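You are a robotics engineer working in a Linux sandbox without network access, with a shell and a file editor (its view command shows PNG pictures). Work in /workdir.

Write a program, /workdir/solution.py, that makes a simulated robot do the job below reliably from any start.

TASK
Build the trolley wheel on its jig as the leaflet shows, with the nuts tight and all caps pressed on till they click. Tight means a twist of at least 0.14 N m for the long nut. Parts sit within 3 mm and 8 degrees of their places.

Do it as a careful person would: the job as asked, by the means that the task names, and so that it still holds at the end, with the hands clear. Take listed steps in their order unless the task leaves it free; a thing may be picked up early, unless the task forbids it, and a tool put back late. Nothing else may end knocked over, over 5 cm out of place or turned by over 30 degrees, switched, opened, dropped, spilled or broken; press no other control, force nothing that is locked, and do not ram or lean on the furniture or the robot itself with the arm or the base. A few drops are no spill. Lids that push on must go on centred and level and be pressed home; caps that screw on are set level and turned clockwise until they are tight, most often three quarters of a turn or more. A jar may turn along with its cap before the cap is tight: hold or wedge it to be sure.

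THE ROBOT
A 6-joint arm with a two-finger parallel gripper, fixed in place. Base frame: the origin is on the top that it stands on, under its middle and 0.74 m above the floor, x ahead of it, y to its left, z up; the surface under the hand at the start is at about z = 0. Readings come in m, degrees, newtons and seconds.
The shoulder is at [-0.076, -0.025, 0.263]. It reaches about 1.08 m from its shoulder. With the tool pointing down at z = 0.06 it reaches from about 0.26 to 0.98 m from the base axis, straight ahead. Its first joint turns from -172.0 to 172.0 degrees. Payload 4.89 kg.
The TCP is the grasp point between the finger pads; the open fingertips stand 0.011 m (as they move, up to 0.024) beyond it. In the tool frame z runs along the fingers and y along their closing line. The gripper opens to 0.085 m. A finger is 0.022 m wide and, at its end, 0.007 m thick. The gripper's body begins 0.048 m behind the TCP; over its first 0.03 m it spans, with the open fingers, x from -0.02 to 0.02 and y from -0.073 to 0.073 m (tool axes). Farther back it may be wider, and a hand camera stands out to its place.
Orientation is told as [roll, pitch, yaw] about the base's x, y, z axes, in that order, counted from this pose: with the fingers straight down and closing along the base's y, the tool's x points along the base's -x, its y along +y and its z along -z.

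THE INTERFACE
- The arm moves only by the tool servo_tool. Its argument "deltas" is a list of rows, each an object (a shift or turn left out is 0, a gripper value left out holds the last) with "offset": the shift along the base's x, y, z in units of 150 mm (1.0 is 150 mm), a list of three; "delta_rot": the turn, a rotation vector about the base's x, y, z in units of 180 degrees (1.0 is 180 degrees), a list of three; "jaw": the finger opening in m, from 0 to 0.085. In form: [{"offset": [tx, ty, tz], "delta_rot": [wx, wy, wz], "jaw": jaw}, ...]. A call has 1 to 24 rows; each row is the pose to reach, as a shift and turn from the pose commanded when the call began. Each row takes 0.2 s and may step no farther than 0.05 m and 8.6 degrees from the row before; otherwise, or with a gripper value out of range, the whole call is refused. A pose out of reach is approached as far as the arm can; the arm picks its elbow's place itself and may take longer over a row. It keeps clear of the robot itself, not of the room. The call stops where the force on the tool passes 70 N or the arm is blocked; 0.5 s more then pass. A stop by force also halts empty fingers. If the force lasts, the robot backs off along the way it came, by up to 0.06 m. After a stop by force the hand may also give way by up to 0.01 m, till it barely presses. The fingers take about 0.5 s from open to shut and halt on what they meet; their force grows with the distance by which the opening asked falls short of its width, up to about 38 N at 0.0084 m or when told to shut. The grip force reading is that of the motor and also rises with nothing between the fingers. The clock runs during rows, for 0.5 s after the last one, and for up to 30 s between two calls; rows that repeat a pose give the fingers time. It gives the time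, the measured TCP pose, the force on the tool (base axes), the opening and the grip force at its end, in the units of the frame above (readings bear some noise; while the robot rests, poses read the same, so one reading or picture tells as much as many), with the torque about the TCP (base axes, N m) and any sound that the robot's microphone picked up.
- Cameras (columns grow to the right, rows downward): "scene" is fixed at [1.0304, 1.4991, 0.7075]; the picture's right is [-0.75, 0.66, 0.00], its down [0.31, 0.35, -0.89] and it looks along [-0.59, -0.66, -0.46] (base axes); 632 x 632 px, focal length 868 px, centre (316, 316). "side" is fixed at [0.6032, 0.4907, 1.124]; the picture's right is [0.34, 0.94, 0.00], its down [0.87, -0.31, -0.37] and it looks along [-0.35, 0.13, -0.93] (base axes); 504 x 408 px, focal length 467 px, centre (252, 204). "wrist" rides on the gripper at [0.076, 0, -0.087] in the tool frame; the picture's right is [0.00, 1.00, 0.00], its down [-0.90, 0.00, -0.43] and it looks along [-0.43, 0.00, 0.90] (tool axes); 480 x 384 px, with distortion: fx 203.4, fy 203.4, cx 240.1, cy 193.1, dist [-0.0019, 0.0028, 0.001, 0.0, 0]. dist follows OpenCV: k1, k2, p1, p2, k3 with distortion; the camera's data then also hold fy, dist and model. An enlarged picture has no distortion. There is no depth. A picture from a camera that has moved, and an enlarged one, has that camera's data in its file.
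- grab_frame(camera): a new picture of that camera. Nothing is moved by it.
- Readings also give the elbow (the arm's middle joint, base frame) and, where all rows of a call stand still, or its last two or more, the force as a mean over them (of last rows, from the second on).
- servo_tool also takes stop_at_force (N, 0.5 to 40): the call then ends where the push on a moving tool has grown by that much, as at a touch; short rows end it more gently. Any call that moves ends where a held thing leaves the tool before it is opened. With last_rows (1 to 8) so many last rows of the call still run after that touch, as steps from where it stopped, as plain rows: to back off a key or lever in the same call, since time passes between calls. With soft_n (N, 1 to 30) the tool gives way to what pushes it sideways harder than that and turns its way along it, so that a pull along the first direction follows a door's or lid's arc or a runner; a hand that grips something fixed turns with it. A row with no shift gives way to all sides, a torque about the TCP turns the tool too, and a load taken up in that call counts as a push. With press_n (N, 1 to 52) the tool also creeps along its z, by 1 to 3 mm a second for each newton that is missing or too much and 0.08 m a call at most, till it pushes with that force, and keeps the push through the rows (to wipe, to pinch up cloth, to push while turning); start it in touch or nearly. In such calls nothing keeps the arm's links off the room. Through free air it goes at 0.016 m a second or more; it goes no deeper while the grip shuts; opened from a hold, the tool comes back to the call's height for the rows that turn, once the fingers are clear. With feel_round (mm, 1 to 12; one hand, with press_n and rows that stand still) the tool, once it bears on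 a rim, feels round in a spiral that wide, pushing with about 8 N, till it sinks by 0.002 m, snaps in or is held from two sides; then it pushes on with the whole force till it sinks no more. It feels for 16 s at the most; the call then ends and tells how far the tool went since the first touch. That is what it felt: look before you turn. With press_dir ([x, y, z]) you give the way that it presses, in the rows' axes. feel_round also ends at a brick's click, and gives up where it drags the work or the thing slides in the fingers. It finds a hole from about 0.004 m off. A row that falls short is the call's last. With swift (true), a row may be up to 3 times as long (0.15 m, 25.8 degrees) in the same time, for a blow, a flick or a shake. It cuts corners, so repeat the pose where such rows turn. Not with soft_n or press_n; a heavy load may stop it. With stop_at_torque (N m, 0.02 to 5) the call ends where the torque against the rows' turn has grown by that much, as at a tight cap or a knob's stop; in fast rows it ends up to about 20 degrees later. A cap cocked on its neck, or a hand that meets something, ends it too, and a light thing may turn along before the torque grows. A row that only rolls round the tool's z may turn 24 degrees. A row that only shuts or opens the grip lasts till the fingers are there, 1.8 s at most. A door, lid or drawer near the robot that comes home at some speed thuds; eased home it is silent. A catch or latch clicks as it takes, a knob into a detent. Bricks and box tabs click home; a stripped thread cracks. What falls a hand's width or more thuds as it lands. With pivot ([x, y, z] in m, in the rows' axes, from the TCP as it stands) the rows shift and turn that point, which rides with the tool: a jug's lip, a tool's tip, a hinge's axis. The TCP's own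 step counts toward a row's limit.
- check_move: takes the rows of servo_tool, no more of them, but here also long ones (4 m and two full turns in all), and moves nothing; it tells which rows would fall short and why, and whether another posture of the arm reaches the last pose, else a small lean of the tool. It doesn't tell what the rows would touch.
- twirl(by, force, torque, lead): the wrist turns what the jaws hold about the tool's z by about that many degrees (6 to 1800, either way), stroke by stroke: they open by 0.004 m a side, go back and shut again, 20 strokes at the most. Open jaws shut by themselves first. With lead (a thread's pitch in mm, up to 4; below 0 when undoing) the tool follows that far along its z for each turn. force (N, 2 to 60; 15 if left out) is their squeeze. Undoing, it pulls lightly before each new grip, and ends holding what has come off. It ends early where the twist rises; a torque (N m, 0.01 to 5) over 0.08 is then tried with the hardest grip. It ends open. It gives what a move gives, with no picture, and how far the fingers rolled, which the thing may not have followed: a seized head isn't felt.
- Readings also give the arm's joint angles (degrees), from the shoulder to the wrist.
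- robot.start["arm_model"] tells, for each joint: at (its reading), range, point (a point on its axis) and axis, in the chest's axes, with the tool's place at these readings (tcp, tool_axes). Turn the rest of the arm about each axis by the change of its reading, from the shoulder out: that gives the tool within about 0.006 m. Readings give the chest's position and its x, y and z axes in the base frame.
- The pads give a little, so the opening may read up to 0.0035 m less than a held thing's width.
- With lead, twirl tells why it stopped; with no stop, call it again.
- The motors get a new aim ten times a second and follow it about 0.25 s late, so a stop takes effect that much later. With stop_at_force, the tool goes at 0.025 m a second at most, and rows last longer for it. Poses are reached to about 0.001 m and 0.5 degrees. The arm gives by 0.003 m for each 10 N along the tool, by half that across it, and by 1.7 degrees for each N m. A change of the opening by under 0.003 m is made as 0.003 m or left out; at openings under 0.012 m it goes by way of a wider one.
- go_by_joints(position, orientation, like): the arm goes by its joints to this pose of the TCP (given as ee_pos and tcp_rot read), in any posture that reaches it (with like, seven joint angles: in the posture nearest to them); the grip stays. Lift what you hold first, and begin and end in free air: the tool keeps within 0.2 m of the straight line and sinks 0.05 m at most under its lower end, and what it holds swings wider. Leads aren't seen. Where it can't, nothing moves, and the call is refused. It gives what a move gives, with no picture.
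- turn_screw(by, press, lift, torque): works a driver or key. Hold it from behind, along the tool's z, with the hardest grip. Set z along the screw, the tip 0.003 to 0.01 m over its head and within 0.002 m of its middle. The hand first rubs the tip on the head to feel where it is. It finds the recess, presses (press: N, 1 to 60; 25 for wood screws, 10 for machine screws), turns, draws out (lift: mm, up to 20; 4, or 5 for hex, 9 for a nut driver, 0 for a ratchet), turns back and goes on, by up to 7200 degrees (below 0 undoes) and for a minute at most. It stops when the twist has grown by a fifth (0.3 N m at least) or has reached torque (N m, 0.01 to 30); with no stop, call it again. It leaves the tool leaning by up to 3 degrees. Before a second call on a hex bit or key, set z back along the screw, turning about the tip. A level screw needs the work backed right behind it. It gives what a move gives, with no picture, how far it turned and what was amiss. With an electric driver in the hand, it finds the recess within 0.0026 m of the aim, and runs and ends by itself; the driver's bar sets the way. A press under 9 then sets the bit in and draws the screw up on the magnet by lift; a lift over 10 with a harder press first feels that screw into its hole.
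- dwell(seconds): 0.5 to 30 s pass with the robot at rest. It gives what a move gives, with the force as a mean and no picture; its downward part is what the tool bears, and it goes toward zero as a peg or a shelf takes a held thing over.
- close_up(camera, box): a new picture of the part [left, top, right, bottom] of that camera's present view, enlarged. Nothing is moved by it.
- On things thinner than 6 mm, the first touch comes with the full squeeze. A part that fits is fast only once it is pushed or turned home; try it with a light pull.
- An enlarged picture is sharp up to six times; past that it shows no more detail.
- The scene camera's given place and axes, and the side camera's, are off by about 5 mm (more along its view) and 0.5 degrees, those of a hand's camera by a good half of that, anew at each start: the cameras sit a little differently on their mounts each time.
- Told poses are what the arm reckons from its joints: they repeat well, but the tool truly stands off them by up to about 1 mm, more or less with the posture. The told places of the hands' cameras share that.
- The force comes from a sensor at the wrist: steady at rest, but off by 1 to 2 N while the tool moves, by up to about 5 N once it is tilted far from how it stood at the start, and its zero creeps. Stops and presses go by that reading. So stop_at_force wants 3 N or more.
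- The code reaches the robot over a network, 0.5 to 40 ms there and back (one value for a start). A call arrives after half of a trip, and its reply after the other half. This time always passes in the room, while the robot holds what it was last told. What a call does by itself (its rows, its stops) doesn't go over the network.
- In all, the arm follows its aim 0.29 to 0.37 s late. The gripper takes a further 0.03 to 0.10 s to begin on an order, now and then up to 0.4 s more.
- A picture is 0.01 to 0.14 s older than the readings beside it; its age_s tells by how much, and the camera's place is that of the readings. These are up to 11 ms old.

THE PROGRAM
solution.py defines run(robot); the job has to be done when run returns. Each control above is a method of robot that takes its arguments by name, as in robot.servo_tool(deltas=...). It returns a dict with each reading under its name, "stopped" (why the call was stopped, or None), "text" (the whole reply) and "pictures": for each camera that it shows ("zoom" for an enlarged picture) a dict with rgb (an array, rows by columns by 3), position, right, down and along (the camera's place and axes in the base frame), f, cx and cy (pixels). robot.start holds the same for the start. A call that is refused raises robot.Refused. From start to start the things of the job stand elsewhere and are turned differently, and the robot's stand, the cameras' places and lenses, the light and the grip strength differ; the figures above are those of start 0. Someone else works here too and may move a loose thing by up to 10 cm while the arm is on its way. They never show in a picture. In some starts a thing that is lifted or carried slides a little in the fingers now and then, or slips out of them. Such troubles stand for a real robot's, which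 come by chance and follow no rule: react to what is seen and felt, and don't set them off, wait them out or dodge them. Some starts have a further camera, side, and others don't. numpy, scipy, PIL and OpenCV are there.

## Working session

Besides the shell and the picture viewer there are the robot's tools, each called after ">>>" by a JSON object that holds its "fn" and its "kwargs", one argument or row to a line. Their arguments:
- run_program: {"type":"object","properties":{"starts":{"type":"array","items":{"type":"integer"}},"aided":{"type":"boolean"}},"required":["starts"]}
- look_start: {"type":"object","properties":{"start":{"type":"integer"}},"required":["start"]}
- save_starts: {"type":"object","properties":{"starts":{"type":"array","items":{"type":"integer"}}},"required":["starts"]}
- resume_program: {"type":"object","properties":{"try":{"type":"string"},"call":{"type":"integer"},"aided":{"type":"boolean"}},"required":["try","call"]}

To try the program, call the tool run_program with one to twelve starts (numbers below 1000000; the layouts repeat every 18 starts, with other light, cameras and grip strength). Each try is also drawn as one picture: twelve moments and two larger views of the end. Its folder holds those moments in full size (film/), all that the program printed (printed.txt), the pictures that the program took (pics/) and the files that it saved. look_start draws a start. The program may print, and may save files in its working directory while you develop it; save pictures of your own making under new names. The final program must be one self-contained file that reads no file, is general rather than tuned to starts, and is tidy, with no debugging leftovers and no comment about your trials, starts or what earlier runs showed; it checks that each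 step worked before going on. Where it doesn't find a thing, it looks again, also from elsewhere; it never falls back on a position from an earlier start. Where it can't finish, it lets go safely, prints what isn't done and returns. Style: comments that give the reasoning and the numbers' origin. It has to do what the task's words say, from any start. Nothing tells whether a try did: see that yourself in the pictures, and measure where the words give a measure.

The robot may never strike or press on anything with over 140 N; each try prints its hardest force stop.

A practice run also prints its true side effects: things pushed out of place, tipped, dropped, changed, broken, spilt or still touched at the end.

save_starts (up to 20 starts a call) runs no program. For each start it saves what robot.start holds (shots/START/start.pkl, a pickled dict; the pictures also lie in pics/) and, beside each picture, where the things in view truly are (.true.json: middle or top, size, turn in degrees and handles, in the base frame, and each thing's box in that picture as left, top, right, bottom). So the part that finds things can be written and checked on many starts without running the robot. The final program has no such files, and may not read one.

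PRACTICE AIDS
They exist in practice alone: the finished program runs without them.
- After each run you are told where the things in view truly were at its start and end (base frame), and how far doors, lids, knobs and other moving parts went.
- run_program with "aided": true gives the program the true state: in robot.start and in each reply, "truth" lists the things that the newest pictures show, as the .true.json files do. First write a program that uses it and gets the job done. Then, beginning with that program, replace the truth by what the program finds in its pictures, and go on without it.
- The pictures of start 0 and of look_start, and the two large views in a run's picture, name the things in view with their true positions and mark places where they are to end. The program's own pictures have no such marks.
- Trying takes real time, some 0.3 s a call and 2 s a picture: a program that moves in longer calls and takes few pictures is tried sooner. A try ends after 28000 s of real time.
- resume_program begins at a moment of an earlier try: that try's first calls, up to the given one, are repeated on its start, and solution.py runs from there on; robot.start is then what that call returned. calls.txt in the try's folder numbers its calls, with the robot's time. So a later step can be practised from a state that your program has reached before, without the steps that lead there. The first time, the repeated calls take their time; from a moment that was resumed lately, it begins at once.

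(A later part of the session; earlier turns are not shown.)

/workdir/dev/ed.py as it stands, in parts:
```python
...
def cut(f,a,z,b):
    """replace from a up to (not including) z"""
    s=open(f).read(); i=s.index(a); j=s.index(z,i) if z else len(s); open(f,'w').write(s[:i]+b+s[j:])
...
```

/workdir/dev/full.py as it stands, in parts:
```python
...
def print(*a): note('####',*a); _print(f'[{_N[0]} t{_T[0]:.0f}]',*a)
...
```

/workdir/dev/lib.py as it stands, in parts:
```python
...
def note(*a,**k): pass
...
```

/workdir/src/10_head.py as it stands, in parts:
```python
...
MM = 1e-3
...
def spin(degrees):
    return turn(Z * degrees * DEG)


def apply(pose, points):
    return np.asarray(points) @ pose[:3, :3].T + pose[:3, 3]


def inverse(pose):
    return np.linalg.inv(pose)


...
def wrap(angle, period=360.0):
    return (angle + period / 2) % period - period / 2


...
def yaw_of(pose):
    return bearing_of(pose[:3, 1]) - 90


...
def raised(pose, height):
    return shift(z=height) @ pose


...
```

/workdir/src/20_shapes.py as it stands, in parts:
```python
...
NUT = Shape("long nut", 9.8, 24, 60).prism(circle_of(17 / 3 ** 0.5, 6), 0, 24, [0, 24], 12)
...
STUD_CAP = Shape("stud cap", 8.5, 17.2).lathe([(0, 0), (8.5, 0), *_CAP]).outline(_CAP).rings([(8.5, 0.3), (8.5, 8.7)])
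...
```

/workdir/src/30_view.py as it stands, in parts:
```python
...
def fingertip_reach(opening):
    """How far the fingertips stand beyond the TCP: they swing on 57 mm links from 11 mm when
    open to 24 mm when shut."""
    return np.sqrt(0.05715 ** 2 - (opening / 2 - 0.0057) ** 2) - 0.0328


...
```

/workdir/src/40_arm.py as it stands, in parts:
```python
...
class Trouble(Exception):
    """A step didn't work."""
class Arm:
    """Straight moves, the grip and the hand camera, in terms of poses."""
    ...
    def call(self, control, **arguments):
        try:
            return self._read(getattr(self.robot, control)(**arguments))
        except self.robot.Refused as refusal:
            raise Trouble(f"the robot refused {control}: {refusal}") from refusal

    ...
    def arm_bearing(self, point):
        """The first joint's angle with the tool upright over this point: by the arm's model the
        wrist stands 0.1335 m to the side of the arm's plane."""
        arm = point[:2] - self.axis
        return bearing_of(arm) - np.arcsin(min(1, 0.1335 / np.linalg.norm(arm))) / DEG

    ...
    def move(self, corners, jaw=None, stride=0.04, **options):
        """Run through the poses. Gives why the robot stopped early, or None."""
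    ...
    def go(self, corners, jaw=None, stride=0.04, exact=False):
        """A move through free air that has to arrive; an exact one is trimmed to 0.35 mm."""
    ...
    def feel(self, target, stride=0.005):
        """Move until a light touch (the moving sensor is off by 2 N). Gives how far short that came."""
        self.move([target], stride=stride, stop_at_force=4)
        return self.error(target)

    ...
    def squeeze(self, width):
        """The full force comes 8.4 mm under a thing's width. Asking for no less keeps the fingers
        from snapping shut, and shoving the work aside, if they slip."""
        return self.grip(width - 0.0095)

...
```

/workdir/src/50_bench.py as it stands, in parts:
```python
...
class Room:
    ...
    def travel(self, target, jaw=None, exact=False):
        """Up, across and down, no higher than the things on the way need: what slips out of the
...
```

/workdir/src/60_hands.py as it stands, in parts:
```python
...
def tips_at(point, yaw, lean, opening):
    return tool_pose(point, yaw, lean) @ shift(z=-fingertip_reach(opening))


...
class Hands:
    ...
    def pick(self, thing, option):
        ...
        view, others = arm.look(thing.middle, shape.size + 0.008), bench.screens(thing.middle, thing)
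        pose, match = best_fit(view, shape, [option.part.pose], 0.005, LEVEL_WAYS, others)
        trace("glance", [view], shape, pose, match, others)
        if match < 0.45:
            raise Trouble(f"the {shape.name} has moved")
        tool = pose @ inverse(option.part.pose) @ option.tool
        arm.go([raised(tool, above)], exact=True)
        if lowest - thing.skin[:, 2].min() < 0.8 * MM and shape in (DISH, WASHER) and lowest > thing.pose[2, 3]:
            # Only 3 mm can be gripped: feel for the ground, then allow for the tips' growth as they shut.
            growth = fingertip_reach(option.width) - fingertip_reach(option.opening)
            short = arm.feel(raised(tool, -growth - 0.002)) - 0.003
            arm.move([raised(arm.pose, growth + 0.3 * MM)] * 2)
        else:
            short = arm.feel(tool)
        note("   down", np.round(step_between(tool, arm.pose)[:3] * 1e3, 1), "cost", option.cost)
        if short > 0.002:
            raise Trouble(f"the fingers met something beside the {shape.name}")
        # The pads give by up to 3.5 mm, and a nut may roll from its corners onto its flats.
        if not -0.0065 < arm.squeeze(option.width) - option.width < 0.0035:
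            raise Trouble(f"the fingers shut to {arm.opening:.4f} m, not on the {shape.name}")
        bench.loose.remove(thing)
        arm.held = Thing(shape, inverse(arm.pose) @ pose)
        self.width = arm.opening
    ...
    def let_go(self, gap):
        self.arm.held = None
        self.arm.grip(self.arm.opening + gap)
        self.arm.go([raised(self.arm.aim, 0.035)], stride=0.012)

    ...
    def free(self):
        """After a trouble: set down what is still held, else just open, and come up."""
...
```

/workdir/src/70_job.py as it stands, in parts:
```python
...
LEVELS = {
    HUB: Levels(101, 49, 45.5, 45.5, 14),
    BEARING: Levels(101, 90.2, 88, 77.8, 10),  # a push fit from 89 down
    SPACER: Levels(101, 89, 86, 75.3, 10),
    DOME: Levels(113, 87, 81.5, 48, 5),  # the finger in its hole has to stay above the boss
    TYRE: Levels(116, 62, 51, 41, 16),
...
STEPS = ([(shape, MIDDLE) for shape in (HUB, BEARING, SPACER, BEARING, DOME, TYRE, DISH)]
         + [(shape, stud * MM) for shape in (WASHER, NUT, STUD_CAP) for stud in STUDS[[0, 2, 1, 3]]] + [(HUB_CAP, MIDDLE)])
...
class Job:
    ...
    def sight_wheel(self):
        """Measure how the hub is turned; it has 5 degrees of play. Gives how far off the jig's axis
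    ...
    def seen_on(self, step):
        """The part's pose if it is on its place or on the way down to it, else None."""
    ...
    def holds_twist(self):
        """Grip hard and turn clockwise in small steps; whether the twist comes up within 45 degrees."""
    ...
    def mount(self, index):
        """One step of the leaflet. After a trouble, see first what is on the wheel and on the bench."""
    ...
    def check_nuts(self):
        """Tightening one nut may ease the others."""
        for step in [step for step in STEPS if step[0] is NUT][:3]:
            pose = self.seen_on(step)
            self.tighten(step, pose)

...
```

```bash
cd /workdir && cat src/70_job.py; cat dev/mk.sh dev/res.sh dev/hooks.py dev/full.py dev/ed.py; ls dev; ls
```

```text
# ---------------------------------------------------------------- the leaflet's steps

# Heights of a part's foot over the bench, in mm: clear above what it goes on, surely threaded on,
# where it is let go, and where it is once its own step is done. The stack is hub 45.5, boss top
# 85.8, pin top 93 and stud tops 106.6. The last number is how far the fingers open to let go.
Levels = namedtuple("Levels", "above engaged release seat gap")
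LEVELS = {
    HUB: Levels(101, 49, 45.5, 45.5, 14),
    BEARING: Levels(101, 90.2, 88, 77.8, 10),  # a push fit from 89 down
    SPACER: Levels(101, 89, 86, 75.3, 10),
    DOME: Levels(113, 87, 81.5, 48, 5),  # the finger in its hole has to stay above the boss
    TYRE: Levels(116, 62, 51, 41, 16),
    DISH: Levels(114, 99, 94.5, 66, 6),  # and here above the pin
    WASHER: Levels(115, 95, 83, 69.8, 5),
    NUT: Levels(114, 102, 95, 72.9, 8),
    STUD_CAP: Levels(114, 102.5, 98.5, 97.4, 8),
    HUB_CAP: Levels(101, 83, 78.5, 77.8, 6),
}
BOSS_TOP, PIN_TOP = 85.8 * MM, 93 * MM
MIDDLE = np.zeros(2)
STEPS = ([(shape, MIDDLE) for shape in (HUB, BEARING, SPACER, BEARING, DOME, TYRE, DISH)]
         + [(shape, stud * MM) for shape in (WASHER, NUT, STUD_CAP) for stud in STUDS[[0, 2, 1, 3]]] + [(HUB_CAP, MIDDLE)])
TIGHT = 0.24  # N m: well over the 0.14 asked for, and half of what makes the fingers slip


class Job:
    def __init__(self, arm):
        self.arm, self.bench = arm, Bench(arm)
        self.hands = Hands(self.bench)
        self.wheel = self.bench.jig  # on the jig's axis at the bench's level, turned as the hub is

    def seat(self, step, level):
        return self.wheel @ shift(*step[1], level * MM)

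    def sight_wheel(self):
        """Measure how the hub is turned; it has 5 degrees of play. Gives how far off the jig's axis
        it shows, which is the error of the camera from this pose."""
        arm, built = self.arm, self.bench.built
        if not built:
            return np.zeros(3)
        hub, others = built[0], built[1:] + ([Thing(arm.held.shape, arm.pose @ arm.held.pose)] if arm.held else [])
        view = arm.look(self.wheel[:3, 3] + Z * 0.095, 0.055)
        pose, match = best_fit(view, HUB, [hub.pose @ spin(yaw) for yaw in (0, -2, 2, -4, 4, -6, 6)], 0.002, LEVEL_WAYS, others)
        trace("wheel", [view], HUB, pose, match, others)
        if match < 0.5:
            return np.zeros(3)
        change = self.wheel @ spin(wrap(yaw_of(pose) - yaw_of(hub.pose), 90)) @ inverse(self.wheel)
        self.wheel = change @ self.wheel
        for thing in built:
            thing.pose = change @ thing.pose
        return pose[:3, 3] - hub.pose[:3, 3]

    def make_room(self, step):
        """Move aside the small parts that the fingers couldn't get at once this part is on."""
        bench, shape = self.bench, step[0]
        mounted = [Thing(shape, self.seat(step, LEVELS[shape].seat))]
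        for thing in sorted(bench.loose, key=lambda thing: -thing.middle[2]):
            if thing in bench.loose and thing.shape.size < 0.03 and apart(thing.pose, bench.jig) < 0.2:
                options = [option for option in grasps(thing) if option.cost < 3]
                out = apart(shift(*thing.middle), bench.jig) - shape.radius
                if out < thing.shape.size + 0.006 or (
                        out < 0.065 and next(bench.ranked(options, thing, mounted, 0.005), None) is None):
                    bench.pin_down(thing)
                    self.hands.set_aside(thing)

    def insert(self, step):
        """Thread the held part on and let it go. If it catches, measure again and try just beside."""
        arm, hands, (shape, _) = self.arm, self.hands, step
        levels = LEVELS[shape]

        def tool_for(goal, tool):
            part = tool @ arm.held.pose
            level = aligning(part[:3, 2], Z)
            if shape.symmetry == 90:
                level = spin(wrap(yaw_of(goal) - yaw_of(level @ part), 90)) @ level
            return shift(*goal[:3, 3]) @ level @ shift(*-part[:3, 3]) @ tool

        # Where the fingers lack room, it is let go a little higher.
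        tools = {(extra, yaw): tool_for(self.seat(step, levels.release + extra), spin(yaw) @ arm.aim)
                 for extra in np.arange(0, min(levels.engaged - levels.release, 9), 2)
                 for yaw in range(0, 360, 90 if shape.symmetry == 90 else 10)}
        option = self.bench.choose([Option(hands.leaning_cost(tool) + 3 * extra, tool, hands.width + 0.002, hands.width)
                                    for (extra, _), tool in tools.items()])
        if option is None:
            raise Trouble(f"there is no way to set the {shape.name} on")
        release = (option.tool @ arm.held.pose)[2, 3] / MM
        rise = (levels.above - release) * MM
        self.bench.travel(raised(option.tool, rise))
        for offset in ((0, 0), (0, 0), *circle_of(1.2 * MM, 4), *circle_of(2.2 * MM, 8)):
            hands.check_hold()
            # A large part or a leaning hand hides too much of the hub.
            error = self.sight_wheel() if shape.size < 0.03 and tilt_of(arm.aim) > 160 else np.zeros(3)
            tool = tool_for(shift(*error[:2] + offset) @ self.seat(step, release), arm.aim)
            arm.go([raised(tool, rise)], exact=True)
            short = arm.feel(tool, stride=0.003)
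            note("   insert", shape.name, "short %.1f" % (short * 1e3), "err", np.round(error * 1e3, 1), np.round(step_between(tool, arm.pose)[:3] * 1e3, 1), arm.force)
            if shape is BEARING and release + short / MM < levels.engaged + 6:
                # The second one drives the spacer ahead of it until it is on the pin itself.
                lowest = arm.tips[2] - short + MM
                short = arm.push(lowest, 50) - lowest + MM
                arm.aim = arm.pose
                note("   pushed", short, arm.force)
            if release + short / MM < levels.engaged:
                return hands.let_go(levels.gap * MM)
            arm.go([raised(tool, rise)], stride=0.012)
        raise Trouble(f"the {shape.name} wouldn't go on")

    def seen_on(self, step):
        """The part's pose if it is on its place or on the way down to it, else None."""
        shape, bench = step[0], self.bench
        low, high = LEVELS[shape].seat, max(LEVELS[shape].release, LEVELS[shape].seat + 4)
        views = bench.views_of(Thing(shape, self.seat(step, (low + high) / 2)), slack=(high - low) * MM / 4 + 0.004)
        others = [thing for thing in bench.built if thing.shape is not shape or apart(thing.pose, self.seat(step, 0)) > 0.01]
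        guesses = [self.seat(step, level) @ spin(yaw) for level in np.arange(low, high + 2, 3)
                   for yaw in (range(0, 60, 10) if shape is NUT else (0, -4, 4) if shape is HUB else (0,))]
        first, match = best_fit(views[0], shape, guesses, 0.002, ways(np.eye(3) * 0.003, np.eye(3) * 0.05), others)
        pose, again = triangulate(views, shape, first, others)
        top = apply(pose, shape.skin[shape.skin[:, 2] > shape.height - 0.003])[None, ::5]
        colour = max(view.sample(bench.tinged(view, LOOKS[shape][0]), top).mean() for view in views)
        trace("on", views, shape, pose, (match + again) / 2, others)
        note("   on: colour %.2f depth %.1f off %.1f" % (colour, (first[2, 3] - pose[2, 3]) * 1e3, apart(pose, guesses[0]) * 1e3))
        there = (match + again > 1.05 and colour > 0.15 and apart(pose, guesses[0]) < 0.004 + 0.03 * shape.size
                 and low - 5 < pose[2, 3] / MM < high + 6)
        return pose if there else None

    def press(self, point, opening, lowest, most):
        """Push down on this point with the fingertips. Gives the level that they get to."""
        arm = self.arm
        tools = [tips_at(point + Z * 0.002, yaw, 0, opening) for yaw in ANY_YAW]
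        option = self.bench.choose([Option(0, raised(tool, 0.012), opening, opening) for tool in tools])
        if option is None:
            raise Trouble("there is no way to press")
        self.bench.travel(option.tool, opening, exact=True)
        arm.feel(raised(option.tool, -0.02))
        touch = arm.tips[2]
        level = arm.push(lowest, most)
        note("   press touch %.1f level %.1f" % (touch * 1e3, level * 1e3), arm.heard)
        arm.go([raised(option.tool, 0.01)], stride=0.02)
        return level

    def push_in(self, step, pose):
        """Each part drives the ones under it on. Shut fingers push the spacer down to the pin's top;
        for a bearing they straddle the pin and end on the boss."""
        shape, last = step[0], self.bench.built[-1].shape is SPACER
        top = np.r_[self.wheel[:2, 3], pose[2, 3] + shape.height]
        opening, end = (0.0195, BOSS_TOP) if shape is BEARING else (0, PIN_TOP)
        if self.press(top, opening, end + (-0.002 if last else 0.001), 64) > end + 0.0015:
            raise Trouble(f"the {shape.name} didn't go all the way in")

    def click(self, step, pose):
        shape = step[0]
        home = LEVELS[shape].seat * MM + shape.height
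        level = self.press(apply(pose, Z * shape.height), 0, home - 0.003, 55)
        if level < home - 0.003 or ("snap" not in self.arm.heard and level > home + 0.0005):
            raise Trouble(f"the {shape.name} didn't click")

    def settle(self, step, pose):
        """A part that should have slid down by itself and hasn't is helped at its high side."""
        shape = step[0]
        for _ in range(4):
            rim = apply(pose, np.c_[circle_of({HUB: 17, TYRE: 88, WASHER: 9}.get(shape, 58) * MM, 24), np.zeros(24)])
            high = rim[np.argmax(rim[:, 2])]
            if high[2] < (LEVELS[shape].seat + 3) * MM:
                return
            thick = {HUB: 40, DISH: 3}.get(shape, shape.height / MM) * MM
            self.press(high + Z * thick, 0, LEVELS[shape].seat * MM + thick, 20)
            pose = self.seen_on(step)
            if pose is None:
                break
        raise Trouble(f"the {shape.name} doesn't sit right")

    def tighten(self, step, pose):
        """Run a nut down, centring anew every two turns, until it holds the twist."""
        arm = self.arm
        for _ in range(8):
            # The tips keep above the boss and the dish's flange.
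            point = np.r_[apply(pose, NUT.middle)[:2], max(pose[2, 3] + 0.016, 0.088)]
            yaw = arm.arm_bearing(point) + wrap(yaw_of(pose) - arm.arm_bearing(point), 60)
            tool = tips_at(point, yaw, 0, 0.017)
            self.bench.travel(raised(tool, 0.03), 0.027, exact=True)
            if arm.feel(tool) > 0.002:
                raise Trouble("the fingers didn't get round the nut")
            if pose[2, 3] < (LEVELS[NUT].seat + 1.5) * MM and self.holds_twist():
                return self.hands.let_go(0.009)
            reply = arm.call("twirl", by=720, force=15, torque=0.2, lead=1.25)
            note("   twirl", {k: v for k, v in reply.items() if "turn" in k or "roll" in k or k == "stopped"}, arm.heard)
            arm.aim = arm.pose
            arm.go([raised(arm.aim, 0.03)], 0.028, stride=0.012)
            self.sight_wheel()
            pose = self.seen_on(step)
            if pose is None:
                break
        raise Trouble("a nut didn't get tight")

    def holds_twist(self):
        """Grip hard and turn clockwise in small steps; whether the twist comes up within 45 degrees."""
        arm, twists = self.arm, []
        zero = arm.twist
        if not 0.012 < arm.squeeze(0.017) < 0.021:
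            raise Trouble("the fingers didn't find the nut")
        while len(twists) < 22 and max(twists, default=0) < TIGHT:
            arm.move([arm.aim @ spin(2)] * 2)
            twists.append(arm.twist - zero)
        note("   twist", np.round(twists, 2), "w %.1f" % (arm.opening * 1e3))
        return max(twists) >= TIGHT

    def mount(self, index):
        """One step of the leaflet. After a trouble, see first what is on the wheel and on the bench."""
        step, bench, (shape, _) = STEPS[index], self.bench, STEPS[index]
        finish = {BEARING: self.push_in, SPACER: self.push_in, NUT: self.tighten, STUD_CAP: self.click,
                  HUB_CAP: self.click}.get(shape, self.settle)
        for attempt in range(8):
            try:
                pose = None
                if attempt:
                    self.hands.free()
                    pose = self.seen_on(step)
                if pose is None:
                    if attempt or not index:
                        bench.survey([later for later, _ in STEPS[index:]])
                    if shape in (HUB, DOME, TYRE):
                        self.make_room(step)
                    self.hands.fetch(shape)
                    self.insert(step)
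                    pose = self.seen_on(step)
                if pose is None:
                    raise Trouble(f"the {shape.name} isn't on the wheel")
                finish(step, pose)
                break
            except Trouble as trouble:
                print(f"Trying again: {trouble}.")
        else:
            raise Trouble(f"the {shape.name} couldn't be mounted")
        if shape in (BEARING, SPACER):  # what it drove on is out of sight in the hub
            del bench.built[1:]
        bench.built.append(Thing(shape, self.seat(step, LEVELS[shape].seat)))
        self.sight_wheel()

    def check_nuts(self):
        """Tightening one nut may ease the others."""
        for step in [step for step in STEPS if step[0] is NUT][:3]:
            pose = self.seen_on(step)
            self.tighten(step, pose)

    def build(self, first=0):
        for index, (shape, _) in list(enumerate(STEPS))[first:]:
            if shape is STUD_CAP and STEPS[index - 1][0] is NUT:
                self.check_nuts()
            self.mount(index)
        self.arm.go([raised(self.arm.aim, 0.3 - self.arm.aim[2, 3])], self.arm.OPEN)


def run(robot):
    Job(Arm(robot)).build()
#!/bin/bash
cd /workdir; cat src/*.py dev/hooks.py dev/$1.py > solution.py; python3 -m py_compile solution.py
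#!/bin/bash
# dev/res.sh <run> <state name> <script>: a solution.py that goes on from a saved state
cd /workdir; cat src/*.py dev/hooks.py dev/full.py > solution.py
python3 - "$1" "$2" >> solution.py <<'P'
import sys,base64
print("import base64\nSTATE=pickle.loads(base64.b64decode(%r))"%base64.b64encode(open(f'/workdir/runs/{sys.argv[1]}/state{sys.argv[2]}.pkl','rb').read()))
print("FIRST=%s"%(sys.argv[2] if sys.argv[2].isdigit() else 0))
P
cat dev/$3.py >> solution.py; echo 'def run(robot): guarded(test,restore(robot,STATE))' >> solution.py; python3 -m py_compile solution.py
grep "=== step $2 " runs/$1/trace.txt; tail -1 runs/$1/calls.txt


# ================= DEV HOOKS (not in the final file)
import pickle, os, time
_LOG=[]; _N=[0]; _CAM={}
def _pack(v): return dict(rgb=v.rgb,f=v.f,cx=v.centre[0]+.5,cy=v.centre[1]+.5,position=v.told[:3,3],right=v.told[:3,0],down=v.told[:3,1],along=v.told[:3,2])
def _save(im,tag):
    cv2.putText(im,f'{_N[0]} {tag}',(4,14),0,0.5,(0,0,0),3); cv2.putText(im,f'{_N[0]} {tag}',(4,14),0,0.5,(255,255,255),1)
    cv2.imwrite(f'v{_N[0]:03d}.jpg',im[...,::-1]); _N[0]+=1
def show(view,shape=None,pose=None,tag='',others=()):
    im=view.rgb.copy()
    if pose is not None:
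        _,px,_=view.visible_edges(shape,pose,others)
        for u,v in px: cv2.circle(im,(int(round(u*16)),int(round(v*16))),8,(0,255,0),-1,cv2.LINE_AA,4)
    _save(im,tag)
def fmt(p): return 'None' if p is None else f'{np.round(p[:3,3]*1e3,1).tolist()} yaw {yaw_of(p):.1f} tilt {tilt_of(p):.1f}'
def keep(v,tag,**k): _LOG.append(dict(tag=tag,pic=_pack(v),tool=v.tool,w=v.opening,**k)); return v
def side(robot,P,half,cam='scene',tag=''):
    p=robot.grab_frame(camera=cam)['pictures'][cam] if cam not in _CAM else _CAM[cam]
    _CAM[cam]=p
    c=np.array([p['right'],p['down'],p['along']])@(np.array(P)-p['position']); u,v=p['cx']+p['f']*c[0]/c[2],p['cy']+p['f']*c[1]/c[2]; h=max(p['f']*half/c[2],20)
    H,W=p['rgb'].shape[:2]; u=np.clip(u,h,W-h); v=np.clip(v,h,H-h)
    im=robot.close_up(camera=cam,box=[float(u-h),float(v-h),float(u+h),float(v+h)])['pictures']['zoom']['rgb']
    _save(cv2.resize(im,(int(384*im.shape[1]/im.shape[0]),384),interpolation=cv2.INTER_AREA),tag)
TRACE=[1]
_LAST={}
def note(*a):
    with open('trace.txt','a') as f: f.write(' '.join(map(str,a))+'\n')
def trace(tag,views,shape,pose,match,others=(),fits=None,guess=None):
    if tag!='scan':
        with open('log.pkl','ab') as f: pickle.dump(dict(n=_N[0],tag=tag,shape=shape.name,pose=pose,match=match,guess=guess,others=[(s.name,p) for s,p in others],views=[dict(_pack(v),rgb=cv2.imencode('.png',v.rgb)[1],tool=v.tool,w=v.opening,pose=v.pose) for v in views]),f)
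    extra=''; _LAST.update(match=match,n=_N[0])
    if fits:
        best={}
        for p,m,s in fits:
            if p is not None:
                k=s.name[:6]+('-L' if tilt_of(p)>45 else ''); best[k]=max(best.get(k,0),m)
        extra=' '.join(f'{k}:{m:.2f}' for k,m in best.items())
    note(f'  [{_N[0]}] {tag} {shape.name} {fmt(pose)} m={match:.2f} {extra} t={time.process_time():.0f}')
    if TRACE[0]:
        for v in views: show(v,shape,pose,f'{tag} {shape.name} {match:.2f}',others)
_run=run; _mount=Job.mount; _call=Arm.call; _CALLS=[0]; _T=[0]; _JOB=[None]
class _Counting:
    def __init__(s,r): s._r=r
    def __getattr__(s,n):
        v=getattr(s._r,n)
        if n in('start','Refused') or not callable(v): return v
        def f(**k):
            _CALLS[0]+=1; r=v(**k)
            if n=='check_move' and 'would fall short' in r:
                with open('moves.txt','a') as o: o.write(f'[{_N[0]}] check {r["text"][:300]}\n')
            return r
        return f
def _c(self,control,**k):
    r=_call(self,control,**k); _T[0]=r['clock']
    with open('moves.txt','a') as f: f.write(f"[{_N[0]}] {r['clock']:.1f} #{_CALLS[0]} {control[:5]} n={len(k.get('deltas',()))} {[x for x in k if x!='deltas']} jaw={k.get('deltas',[{}])[0].get('jaw')} p={np.round(np.array(r['ee_pos'])*1e3,1).tolist()} r={r['tcp_rot']} F={r['wrist_force']} M={r['moment']} w={r['grip_width']} {(r.get('stopped') or '')[:60]}\n")
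    if r.get('stopped') and 'stop_at_force' not in k: note('   !!',control,r['stopped'][:150])
    if r.get('heard'): note('   heard',r['heard'])
    return r
Arm.call=_c
_SH={s.name:s for s in (JIG,RACK,STAND,LEAFLET,*HOLDS)}
def _dump(job,name):
    b=job.bench; pk=lambda L:[(t.shape.name,t.pose) for t in L]
    pickle.dump(dict(mount=job.arm.mount,jig=b.jig,frame=b.frame,front=b.front,wood=b.wood,fixed=pk(b.fixed),built=pk(b.built),loose=pk(b.loose),wheel=job.wheel,axis=job.arm.axis),open(name,'wb'))
def restore(robot,d):
    if 'arm_model' not in robot.start: robot.start['arm_model']={'point':[list(d['axis']-robot.start['chest position'][:2])]}
    arm=Arm(_Counting(robot)); arm.mount=d['mount']; b=Bench.__new__(Bench); b.arm=arm
    for k in('jig','frame','front','wood'): setattr(b,k,d[k])
    for k in('fixed','built','loose'): setattr(b,k,[Thing(_SH[n],p) for n,p in d[k]])
    job=Job.__new__(Job); job.arm,job.bench,job.hands,job.wheel=arm,b,Hands(b),d['wheel']; _JOB[0]=job
    return job
def _m(self,i):
    _JOB[0]=self; _dump(self,f'state{i}.pkl')
    note(f'=== step {i} {STEPS[i][0].name} clock {_T[0]:.0f} call {_CALLS[0]}'); _mount(self,i)
Job.mount=_m
_print=print
def print(*a): note('####',*a); _print(f'[{_N[0]} t{_T[0]:.0f}]',*a)
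def guarded(f,*a):
    import traceback
    try: f(*a); print('finished')
    except Exception: note(traceback.format_exc()); print(traceback.format_exc()[-260:])
    if _JOB[0]: _dump(_JOB[0],'state_end.pkl')
def run(robot): guarded(_run,_Counting(robot))
def sub(f,a,b,n=1):
    s=open(f).read(); assert a in s,(f,a); open(f,'w').write(s.replace(a,b,n))
def cut(f,a,z,b):
    """replace from a up to (not including) z"""
    s=open(f).read(); i=s.index(a); j=s.index(z,i) if z else len(s); open(f,'w').write(s[:i]+b+s[j:])
P='/workdir/src/'
T,S,V,A,G,B,H,J=(P+x+'.py' for x in ('10_head','20_shapes','30_view','40_arm','45_jig','50_bench','60_hands','70_job'))
base0.py
cal0.py
col0.py
ed.py
exp1.py
exp10.py
exp11.py
exp12.py
exp13.py
exp14.py
exp15.py
exp16.py
exp17.py
exp18.py
exp2.py
exp3.py
exp4.py
exp5.py
exp6.py
exp7.py
exp8.py
exp9.py
full.py
goon.py
hooks.py
hooks2.py
jig0.py
lib.py
meas0.py
meas1.py
meas2.py
meas3.py
mk.sh
mont.py
orth0.py
orth1.py
orth2.py
rect0.py
res.sh
resid.py
t.py
v.py
x_common.py
__pycache__
dev
old
pics
runs
shots
solution.py
src
start0
tmp
```

```bash
cd /workdir && cat dev/exp18.py dev/goon.py; ls runs | tail -8; grep -n "twirl" runs/031_start1/trace.txt | head -20
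```

```text
def test(job):
    b,h,arm=job.bench,job.hands,job.arm
    h.fetch(WASHER); t=h.put_down(True)
    for name,lift,sq in (('asis',0.001,0.0095),('nolift',0,0.0095),('press',-0.002,0.0095),('soft',0,0.002),('presssoft',-0.002,0.002),('press4',-0.004,0.0095)):
        b.pin_down(t)
        o=b.choose([o for o in grasps(t)],t); tool=o.tool
        b.travel(raised(tool,0.03),o.opening,exact=True)
        arm.feel(raised(tool,-0.004)); z0=arm.tips[2]
        if lift: arm.move([raised(arm.pose,lift)]*2)
        z1=arm.tips[2]; f1=arm.force[2]
        side(arm.robot,t.middle,0.025,tag=name+' open')
        w=arm.grip(0.022-sq); z2=arm.tips[2]; f2=arm.force[2]
        side(arm.robot,t.middle,0.025,tag=name+' shut')
        s=arm.move([raised(arm.aim,0.01)],stride=0.005)
        show(arm.look(arm.tips,0.025),tag=name)
        print(name,np.round(np.array([z0,z1,z2,w,arm.opening])*1e3,1),f1,f2)
        arm.move([raised(arm.aim,-0.009)],stride=0.005); arm.grip(0.032); arm.move([raised(arm.aim,0.03)])
def test(job): job.build(FIRST)
029_start11
029_start4
029_start6
030_start1
030_start13
030_start6
031_start1
032_start1
62:   twirl {'stopped': None, 'fingers rolled': 720.0} 
66:   twirl {'stopped': None, 'fingers rolled': 720.0} 
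70:   !! twirl the twist at the wrist rose to the torque asked for
71:   twirl {'stopped': 'the twist at the wrist rose to the torque asked for', 'fingers rolled': 679.0} 
364:   twirl {'stopped': None, 'fingers rolled': 720.0} 
368:   twirl {'stopped': None, 'fingers rolled': 720.0} 
372:   !! twirl the twist at the wrist rose to the torque asked for
373:   twirl {'stopped': 'the twist at the wrist rose to the torque asked for', 'fingers rolled': 710.0} 
413:   twirl {'stopped': None, 'fingers rolled': 720.0} 
417:   twirl {'stopped': None, 'fingers rolled': 720.0} 
423:   !! twirl the twist at the wrist rose to the torque asked for
424:   twirl {'stopped': 'the twist at the wrist rose to the torque asked for', 'fingers rolled': 672.0} 
442:   twirl {'stopped': None, 'fingers rolled': 720.0} 
446:   twirl {'stopped': None, 'fingers rolled': 720.0} 
452:   !! twirl the twist at the wrist rose to the torque asked for
453:   twirl {'stopped': 'the twist at the wrist rose to the torque asked for', 'fingers rolled': 626.0} 
```

```bash
cd /workdir/dev && python3 - <<'E'
from ed import *
cut(H,"            # Only 3 mm can be gripped: feel for the ground","        else:\n            short = arm.feel(tool)",
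'''            # Only 3 mm can be gripped, so the tips, which grow as they shut, have to bear on the ground.
            growth = fingertip_reach(option.width) - fingertip_reach(option.opening)
            short = arm.feel(raised(tool, -growth - 0.004)) - 0.005
            arm.move([raised(arm.pose, growth - 0.003)] * 2)
''')
cut(J,"    def tighten(self, step, pose):","    def holds_twist(self):",
'''    def surround(self, pose):
        """Bring the open fingers down beside a nut's flats, the tips above the boss and the flange."""
        arm, point = self.arm, np.r_[apply(pose, NUT.middle)[:2], max(pose[2, 3] + 0.016, 0.088)]
        yaw = arm.arm_bearing(point) + wrap(yaw_of(pose) - arm.arm_bearing(point), 60)
        tool = tips_at(point, yaw, 0, 0.017)
        self.bench.travel(raised(tool, 0.03), 0.027, exact=True)
        if arm.feel(tool) > 0.002:
            raise Trouble("the fingers didn't get round the nut")

    def tighten(self, step, pose, snug=False):
        """Run a nut down, centring anew every two turns, until it holds the twist."""
        arm = self.arm
        for _ in range(10):
            self.surround(pose)
            if snug and pose[2, 3] < (LEVELS[NUT].seat + 2) * MM and self.holds_twist():
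                return self.hands.let_go(0.009)
            snug = bool(arm.call("twirl", by=720, force=15, torque=0.2, lead=1.25)["stopped"])
            arm.aim = arm.pose
            arm.go([raised(arm.aim, 0.03)], 0.028, stride=0.012)
            self.sight_wheel()
            pose = self.seen_on(step)
            if pose is None:
                break
        raise Trouble("a nut didn't get tight")

''')
cut(J,"    def check_nuts(self):",None,
'''    def check_nuts(self):
        """Tightening one nut may ease the others, and it turns the wheel to the end of its play:
        try them once more, then turn the wheel back by one of them."""
        arm, steps = self.arm, [step for step in STEPS if step[0] is NUT]
        unchecked = steps[:3]
        for _ in range(12):
            try:
                step = (unchecked or steps)[0]
                pose = self.seen_on(step)
                self.sight_wheel()
                off = wrap(yaw_of(self.bench.jig) - yaw_of(self.wheel), 90)
                note("   wheel off", off)
                if pose is None:
                    raise Trouble("a nut isn't to be seen on its stud")
                if unchecked:
                    self.tighten(step, pose, snug=True)
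                    unchecked.pop(0)
                elif abs(off) < 1.5:
                    return
                else:
                    self.surround(pose)
                    arm.squeeze(0.017)
                    # The arm gives by about a degree's worth before the wheel follows.
                    arm.move([self.wheel @ spin(off + np.sign(off)) @ inverse(self.wheel) @ arm.aim] * 3)
                    self.hands.let_go(0.009)
            except Trouble as trouble:
                print(f"Trying again: {trouble}.")
                self.hands.free()
        print("A nut may be loose, or the wheel a little turned on its jig.")

    def build(self, first=0):
        for index, (shape, _) in list(enumerate(STEPS))[first:]:
            if shape is STUD_CAP and STEPS[index - 1][0] is NUT:
                self.check_nuts()
            self.mount(index)
        self.arm.go([raised(self.arm.aim, 0.3 - self.arm.aim[2, 3])], self.arm.OPEN)


def run(robot):
    Job(Arm(robot)).build()
''')
E
cd .. && dev/mk.sh full
```

```text
(no output)
```

>>> {"fn": "run_program", "kwargs": {
  "starts": [1,4,6,8,9,10]
}}

```text
start 1: the program ran to its end; ended at 2008 s after 1581 calls; force stops 1, the hardest at 70 N; side effects: none; picture: runs/033_start1/film.png
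truly, at the start (base frame, m): 
truly, at the end (base frame, m): studded hub middle [0.2, 0.5, 0.077], turned 179.0 degrees; sealed bearing middle [0.2, 0.5, 0.056], turned 7.0 degrees; sealed bearing middle [0.2, 0.5, 0.082], turned -166.0 degrees; spacer tube middle [0.2, 0.5, 0.069], turned 177.0 degrees; rim half middle [0.2, 0.5, 0.058], turned 89.0 degrees; rim half middle [0.255, 0.641, 0.057], turned -57.0 degrees; solid tyre middle [0.2, 0.501, 0.067], turned 114.0 degrees; flat washer middle [0.367, 0.653, 0.019], turned 90.0 degrees; flat washer middle [0.32, 0.654, 0.019], turned 125.0 degrees; flat washer middle [0.27, 0.652, 0.019], turned 75.0 degrees; flat washer middle [0.223, 0.653, 0.019], turned 90.0 degrees; long nut middle [0.219, 0.841, 0.009], turned -30.0 degrees; stud cap middle [0.12, 0.82, 0.009], turned -8.0 degrees; long nut middle [0.147, 0.751, 0.009], turned 96.0 degrees; stud cap middle [0.08, 0.7, 0.009], turned 20.0 degrees; long nut middle [0.33, 0.561, 0.009], turned -79.0 degrees
[33 t114] Trying again: the long nut slipped out of the fingers.
[65 t212] Trying again: the fingers met something beside the long nut.
[107 t358] Trying again: the bearing has moved.
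[203 t877] Trying again: the upper rim half slipped out of the fingers.
[223 t937] Trying again: the upper rim half slipped out of the fingers.
[285 t1025] Trying again: there is no way to look at the washer.
[404 t1330] Trying again: no upper rim half is to be seen.
[465 t1471] Trying again: there is no way to look at the washer.
[590 t1766] Trying again: no upper rim half is to be seen.
[643 t1866] Trying again: there is no way to look at the washer.
[707 t2008] Trying again: there is no way to look at the washer.
[707 t2008] ,i)
                                                                                 ~~~~~~^^^^^^^^
  File "solution.py", line 1632, in mount
    raise Trouble(f"the {shape.name} couldn't be mounted")
<run_path>.Trouble: the upper rim half couldn't be mounted

start 4: the program ran to its end; ended at 2554 s after 1444 calls; force stops 0; side effects: none; picture: runs/033_start4/film.png
truly, at the start (base frame, m): 
truly, at the end (base frame, m): studded hub middle [0.2, 0.501, 0.077], turned 90.0 degrees; sealed bearing middle [0.2, 0.5, 0.056], turned 8.0 degrees; spacer tube middle [0.2, 0.5, 0.069], turned -41.0 degrees; rim half middle [0.2, 0.5, 0.058], turned 90.0 degrees; rim half middle [0.2, 0.5, 0.076], turned -91.0 degrees; solid tyre middle [0.2, 0.501, 0.067], turned 116.0 degrees; flat washer middle [0.23, 0.469, 0.071], turned 40.0 degrees; flat washer middle [0.169, 0.532, 0.071], turned 39.0 degrees; flat washer middle [0.169, 0.47, 0.071], turned -73.0 degrees; flat washer middle [0.231, 0.531, 0.071], turned 88.0 degrees; long nut middle [0.231, 0.531, 0.085], turned -6.0 degrees; stud cap middle [0.168, 0.47, 0.107], turned -48.0 degrees; long nut middle [0.231, 0.469, 0.085], turned -10.0 degrees; stud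 cap middle [0.231, 0.531, 0.107], turned 69.0 degrees; long nut middle [0.168, 0.47, 0.085], turned -10.0 degrees; stud cap middle [0.169, 0.532, 0.107], turned 140.0 degrees
[31 t83] Trying again: the long nut has moved.
[129 t613] Trying again: the tyre slipped out of the fingers.
[349 t2554] finished

start 6: the program ran to its end; ended at 1591 s after 1166 calls; force stops 0; side effects: sw half1 is still touched; picture: runs/033_start6/film.png
truly, at the start (base frame, m): 
truly, at the end (base frame, m): studded hub middle [0.2, 0.5, 0.077], turned 180.0 degrees; sealed bearing middle [0.2, 0.5, 0.056], turned 108.0 degrees; sealed bearing middle [0.2, 0.5, 0.082], turned -100.0 degrees; spacer tube middle [0.2, 0.5, 0.069], turned -6.0 degrees; rim half middle [0.2, 0.5, 0.058], turned 90.0 degrees; rim half middle [0.345, 0.859, 0.031], turned 143.0 degrees; solid tyre middle [0.2, 0.501, 0.067], turned 165.0 degrees; flat washer middle [0.367, 0.653, 0.019], turned 90.0 degrees; flat washer middle [0.319, 0.653, 0.019], turned 90.0 degrees; flat washer middle [0.271, 0.653, 0.019], turned 90.0 degrees; flat washer middle [0.223, 0.653, 0.019], turned 90.0 degrees; long nut middle [0.388, 0.601, 0.009], turned -138.0 degrees; stud cap middle [0.161, 0.82, 0.009], turned -67.0 degrees; long nut middle [0.13, 0.76, 0.009], turned 127.0 degrees; stud cap middle [0.269, 0.81, 0.009], turned 144.0 degrees; long nut middle [0.068, 0.54, 0.009], turned 49.0 degrees
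[75 t353] Trying again: the bearing didn't go all the way in.
[116 t467] Trying again: the bearing isn't where it was.
[153 t557] Trying again: the fingers can't get at the bearing.
[269 t1218] Trying again: the upper rim half slipped out of the fingers.
[289 t1284] Trying again: the upper rim half can't be made out in the fingers.
[289 t1285] Trying again: the upper rim half slipped out of the fingers.
[308 t1349] Trying again: the upper rim half slipped out of the fingers.
[327 t1412] Trying again: the upper rim half slipped out of the fingers.
[346 t1468] Trying again: the upper rim half slipped out of the fingers.
[365 t1526] Trying again: the upper rim half slipped out of the fingers.
[384 t1591] Trying again: the upper rim half slipped out of the fingers.
[384 t1591] ,i)
                                                                                 ~~~~~~^^^^^^^^
  File "solution.py", line 1632, in mount
    raise Trouble(f"the {shape.name} couldn't be mounted")
<run_path>.Trouble: the upper rim half couldn't be mounted

start 8: the program ran to its end; ended at 4317 s after 2679 calls; force stops 1, the hardest at 86 N; side effects: none; picture: runs/033_start8/film.png
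truly, at the start (base frame, m): studded hub middle [0.084, 0.704, 0.031], turned 97.0 degrees; sealed bearing middle [0.203, 0.602, 0.004], turned 133.0 degrees; sealed bearing middle [0.043, 0.505, 0.004], turned -158.0 degrees; spacer tube middle [0.322, 0.501, 0.009], turned -166.0 degrees; rim half middle [0.055, 0.892, 0.009], turned 103.0 degrees; rim half middle [0.278, 0.924, 0.009], turned 165.0 degrees; solid tyre middle [0.243, 0.211, 0.025], turned 84.0 degrees; flat washer middle [0.367, 0.653, 0.019], turned 90.0 degrees; flat washer middle [0.319, 0.653, 0.019], turned 90.0 degrees; flat washer middle [0.271, 0.653, 0.019], turned 90.0 degrees; flat washer middle [0.223, 0.653, 0.019], turned 90.0 degrees; long nut middle [0.308, 0.725, 0.017], turned 97.0 degrees; stud cap middle [0.35, 0.361, 0.009], turned -46.0 degrees; long nut middle [0.163, 0.386, 0.009], turned -57.0 degrees; stud cap middle [0.297, 0.558, 0.009], turned -80.0 degrees; long nut middle [0.037, 0.574, 0.009], turned 153.0 degrees
truly, at the end (base frame, m): studded hub middle [0.2, 0.5, 0.077], turned 90.0 degrees; sealed bearing middle [0.2, 0.5, 0.056], turned 140.0 degrees; sealed bearing middle [0.2, 0.5, 0.082], turned 133.0 degrees; spacer tube middle [0.2, 0.5, 0.069], turned 155.0 degrees; rim half middle [0.2, 0.499, 0.058], turned 90.0 degrees; rim half middle [0.199, 0.5, 0.076], turned 180.0 degrees; solid tyre middle [0.2, 0.5, 0.067], turned 123.0 degrees; flat washer middle [0.169, 0.531, 0.071], turned -66.0 degrees; flat washer middle [0.168, 0.469, 0.071], turned 35.0 degrees; flat washer middle [0.231, 0.532, 0.071], turned 37.0 degrees; flat washer middle [0.231, 0.469, 0.071], turned -10.0 degrees; long nut middle [0.168, 0.531, 0.085], turned -13.0 degrees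; stud cap middle [0.177, 0.548, 0.078], turned -95.0 degrees; long nut middle [0.231, 0.469, 0.085], turned -5.0 degrees; stud cap middle [0.194, 0.546, 0.078], turned -66.0 degrees; long nut middle [0.231, 0.531, 0.085], turned -5.0 degrees
[63 t240] Trying again: the spacer slipped out of the fingers.
[115 t447] Trying again: the bearing slipped out of the fingers.
[190 t859] Trying again: the upper rim half slipped out of the fingers.
[256 t1036] Trying again: the upper rim half slipped out of the fingers.
[376 t1284] Trying again: there is no way to look at the washer.
[493 t1506] Trying again: the upper rim half slipped out of the fingers.
[555 t1654] Trying again: the upper rim half slipped out of the fingers.
[706 t2132] Trying again: no washer is to be seen.
[865 t3750] Trying again: the stud cap isn't on the wheel.
[899 t4000] Trying again: the stud cap isn't on the wheel.
[911 t4049] Trying again: the fingers can't get at the stud cap.
[923 t4103] Trying again: the fingers can't get at the stud cap.
[935 t4157] Trying again: the fingers can't get at the stud cap.
[947 t4210] Trying again: the fingers can't get at the stud cap.
[959 t4263] Trying again: the fingers can't get at the stud cap.
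[971 t4317] Trying again: the fingers can't get at the stud cap.
[971 t4317] t(self,i)
                                                                                 ~~~~~~^^^^^^^^
  File "solution.py", line 1632, in mount
    raise Trouble(f"the {shape.name} couldn't be mounted")
<run_path>.Trouble: the stud cap couldn't be mounted

start 9: the program ran to its end; ended at 3255 s after 1823 calls; force stops 0; side effects: none; picture: runs/033_start9/film.png
truly, at the start (base frame, m): studded hub middle [0.101, 0.705, 0.031], turned 101.0 degrees; sealed bearing middle [0.384, 0.522, 0.004], turned -55.0 degrees; sealed bearing middle [0.238, 0.403, 0.004], turned -179.0 degrees; spacer tube middle [0.087, 0.44, 0.009], turned 31.0 degrees; rim half middle [0.111, 0.886, 0.009], turned 102.0 degrees; rim half middle [0.354, 0.877, 0.009], turned -142.0 degrees; solid tyre middle [0.138, 0.252, 0.025], turned 88.0 degrees; flat washer middle [0.367, 0.653, 0.019], turned 90.0 degrees; flat washer middle [0.319, 0.653, 0.019], turned 90.0 degrees; flat washer middle [0.271, 0.653, 0.019], turned 90.0 degrees; flat washer middle [0.223, 0.653, 0.019], turned 90.0 degrees; long nut middle [0.133, 0.611, 0.009], turned -46.0 degrees; stud cap middle [0.305, 0.48, 0.009], turned 91.0 degrees; long nut middle [0.305, 0.531, 0.009], turned -44.0 degrees; stud cap middle [0.305, 0.575, 0.009], turned -149.0 degrees; long nut middle [0.385, 0.336, 0.009], turned 18.0 degrees
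truly, at the end (base frame, m): studded hub middle [0.2, 0.5, 0.077], turned 88.0 degrees; sealed bearing middle [0.2, 0.5, 0.082], turned -63.0 degrees; sealed bearing middle [0.2, 0.5, 0.056], turned -168.0 degrees; spacer tube middle [0.2, 0.5, 0.069], turned 23.0 degrees; rim half middle [0.2, 0.5, 0.058], turned 87.0 degrees; rim half middle [0.201, 0.501, 0.076], turned 178.0 degrees; solid tyre middle [0.2, 0.501, 0.067], turned 94.0 degrees; flat washer middle [0.23, 0.467, 0.071], turned -20.0 degrees; flat washer middle [0.17, 0.533, 0.071], turned 162.0 degrees; flat washer middle [0.168, 0.471, 0.071], turned 71.0 degrees; flat washer middle [0.233, 0.53, 0.071], turned 87.0 degrees; long nut middle [0.232, 0.53, 0.085], turned -7.0 degrees; stud cap middle [0.237, 0.513, 0.079], turned -44.0 degrees; long nut middle [0.17, 0.532, 0.085], turned -13.0 degrees; stud cap middle [0.253, 0.496, 0.078], turned 153.0 degrees; long nut middle [0.168, 0.47, 0.085], turned -11.0 degrees
[38 t93] Trying again: the long nut slipped out of the fingers.
[114 t433] Trying again: the long nut has moved.
[368 t2520] Trying again: the stud cap isn't on the wheel.
[406 t2698] Trying again: the stud cap isn't on the wheel.
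[443 t2875] Trying again: the stud cap isn't on the wheel.
[477 t3018] Trying again: the stud cap isn't on the wheel.
[492 t3074] Trying again: the fingers can't get at the stud cap.
[507 t3131] Trying again: the fingers can't get at the stud cap.
[522 t3192] Trying again: the fingers can't get at the stud cap.
[536 t3254] Trying again: the fingers can't get at the stud cap.
[536 t3254] t(self,i)
                                                                                 ~~~~~~^^^^^^^^
  File "solution.py", line 1632, in mount
    raise Trouble(f"the {shape.name} couldn't be mounted")
<run_path>.Trouble: the stud cap couldn't be mounted

start 10: the program ran to its end; ended at 2518 s after 1344 calls; force stops 0; side effects: none; picture: runs/033_start10/film.png
truly, at the start (base frame, m): studded hub middle [0.092, 0.696, 0.031], turned -8.0 degrees; sealed bearing middle [0.363, 0.584, 0.004], turned -87.0 degrees; sealed bearing middle [0.072, 0.395, 0.004], turned 158.0 degrees; spacer tube middle [0.409, 0.392, 0.009], turned -164.0 degrees; rim half middle [0.08, 0.91, 0.009], turned 119.0 degrees; rim half middle [0.322, 0.946, 0.009], turned 33.0 degrees; solid tyre middle [0.286, 0.174, 0.025], turned 85.0 degrees; flat washer middle [0.367, 0.653, 0.019], turned 90.0 degrees; flat washer middle [0.319, 0.653, 0.019], turned 90.0 degrees; flat washer middle [0.271, 0.653, 0.019], turned 90.0 degrees; flat washer middle [0.223, 0.653, 0.019], turned 90.0 degrees; long nut middle [0.134, 0.589, 0.009], turned 58.0 degrees; stud cap middle [0.281, 0.385, 0.009], turned 105.0 degrees; long nut middle [0.316, 0.538, 0.009], turned 125.0 degrees; stud cap middle [0.192, 0.405, 0.009], turned 29.0 degrees; long nut middle [0.091, 0.547, 0.009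], turned 69.0 degrees
truly, at the end (base frame, m): studded hub middle [0.2, 0.5, 0.077], turned -1.0 degrees; sealed bearing middle [0.2, 0.5, 0.082], turned -127.0 degrees; sealed bearing middle [0.2, 0.5, 0.056], turned 148.0 degrees; spacer tube middle [0.2, 0.5, 0.069], turned -134.0 degrees; rim half middle [0.2, 0.5, 0.058], turned 89.0 degrees; rim half middle [0.2, 0.5, 0.076], turned -1.0 degrees; solid tyre middle [0.2, 0.501, 0.067], turned 134.0 degrees; flat washer middle [0.231, 0.469, 0.071], turned 49.0 degrees; flat washer middle [0.169, 0.531, 0.071], turned 48.0 degrees; flat washer middle [0.169, 0.469, 0.071], turned -141.0 degrees; flat washer middle [0.232, 0.531, 0.071], turned 88.0 degrees; long nut middle [0.168, 0.47, 0.085], turned 3.0 degrees; stud cap middle [0.231, 0.531, 0.107], turned 77.0 degrees; long nut middle [0.231, 0.531, 0.085], turned -12.0 degrees; stud cap middle [0.231, 0.469, 0.107], turned 27.0 degrees; long nut middle [0.169, 0.532, 0.085], turned -10.0 degrees
[58 t269] Trying again: the arm didn't get to [0.2   0.499 0.151]: out of reach.
[77 t394] Trying again: the stud cap has moved.
[309 t2518] finished
```

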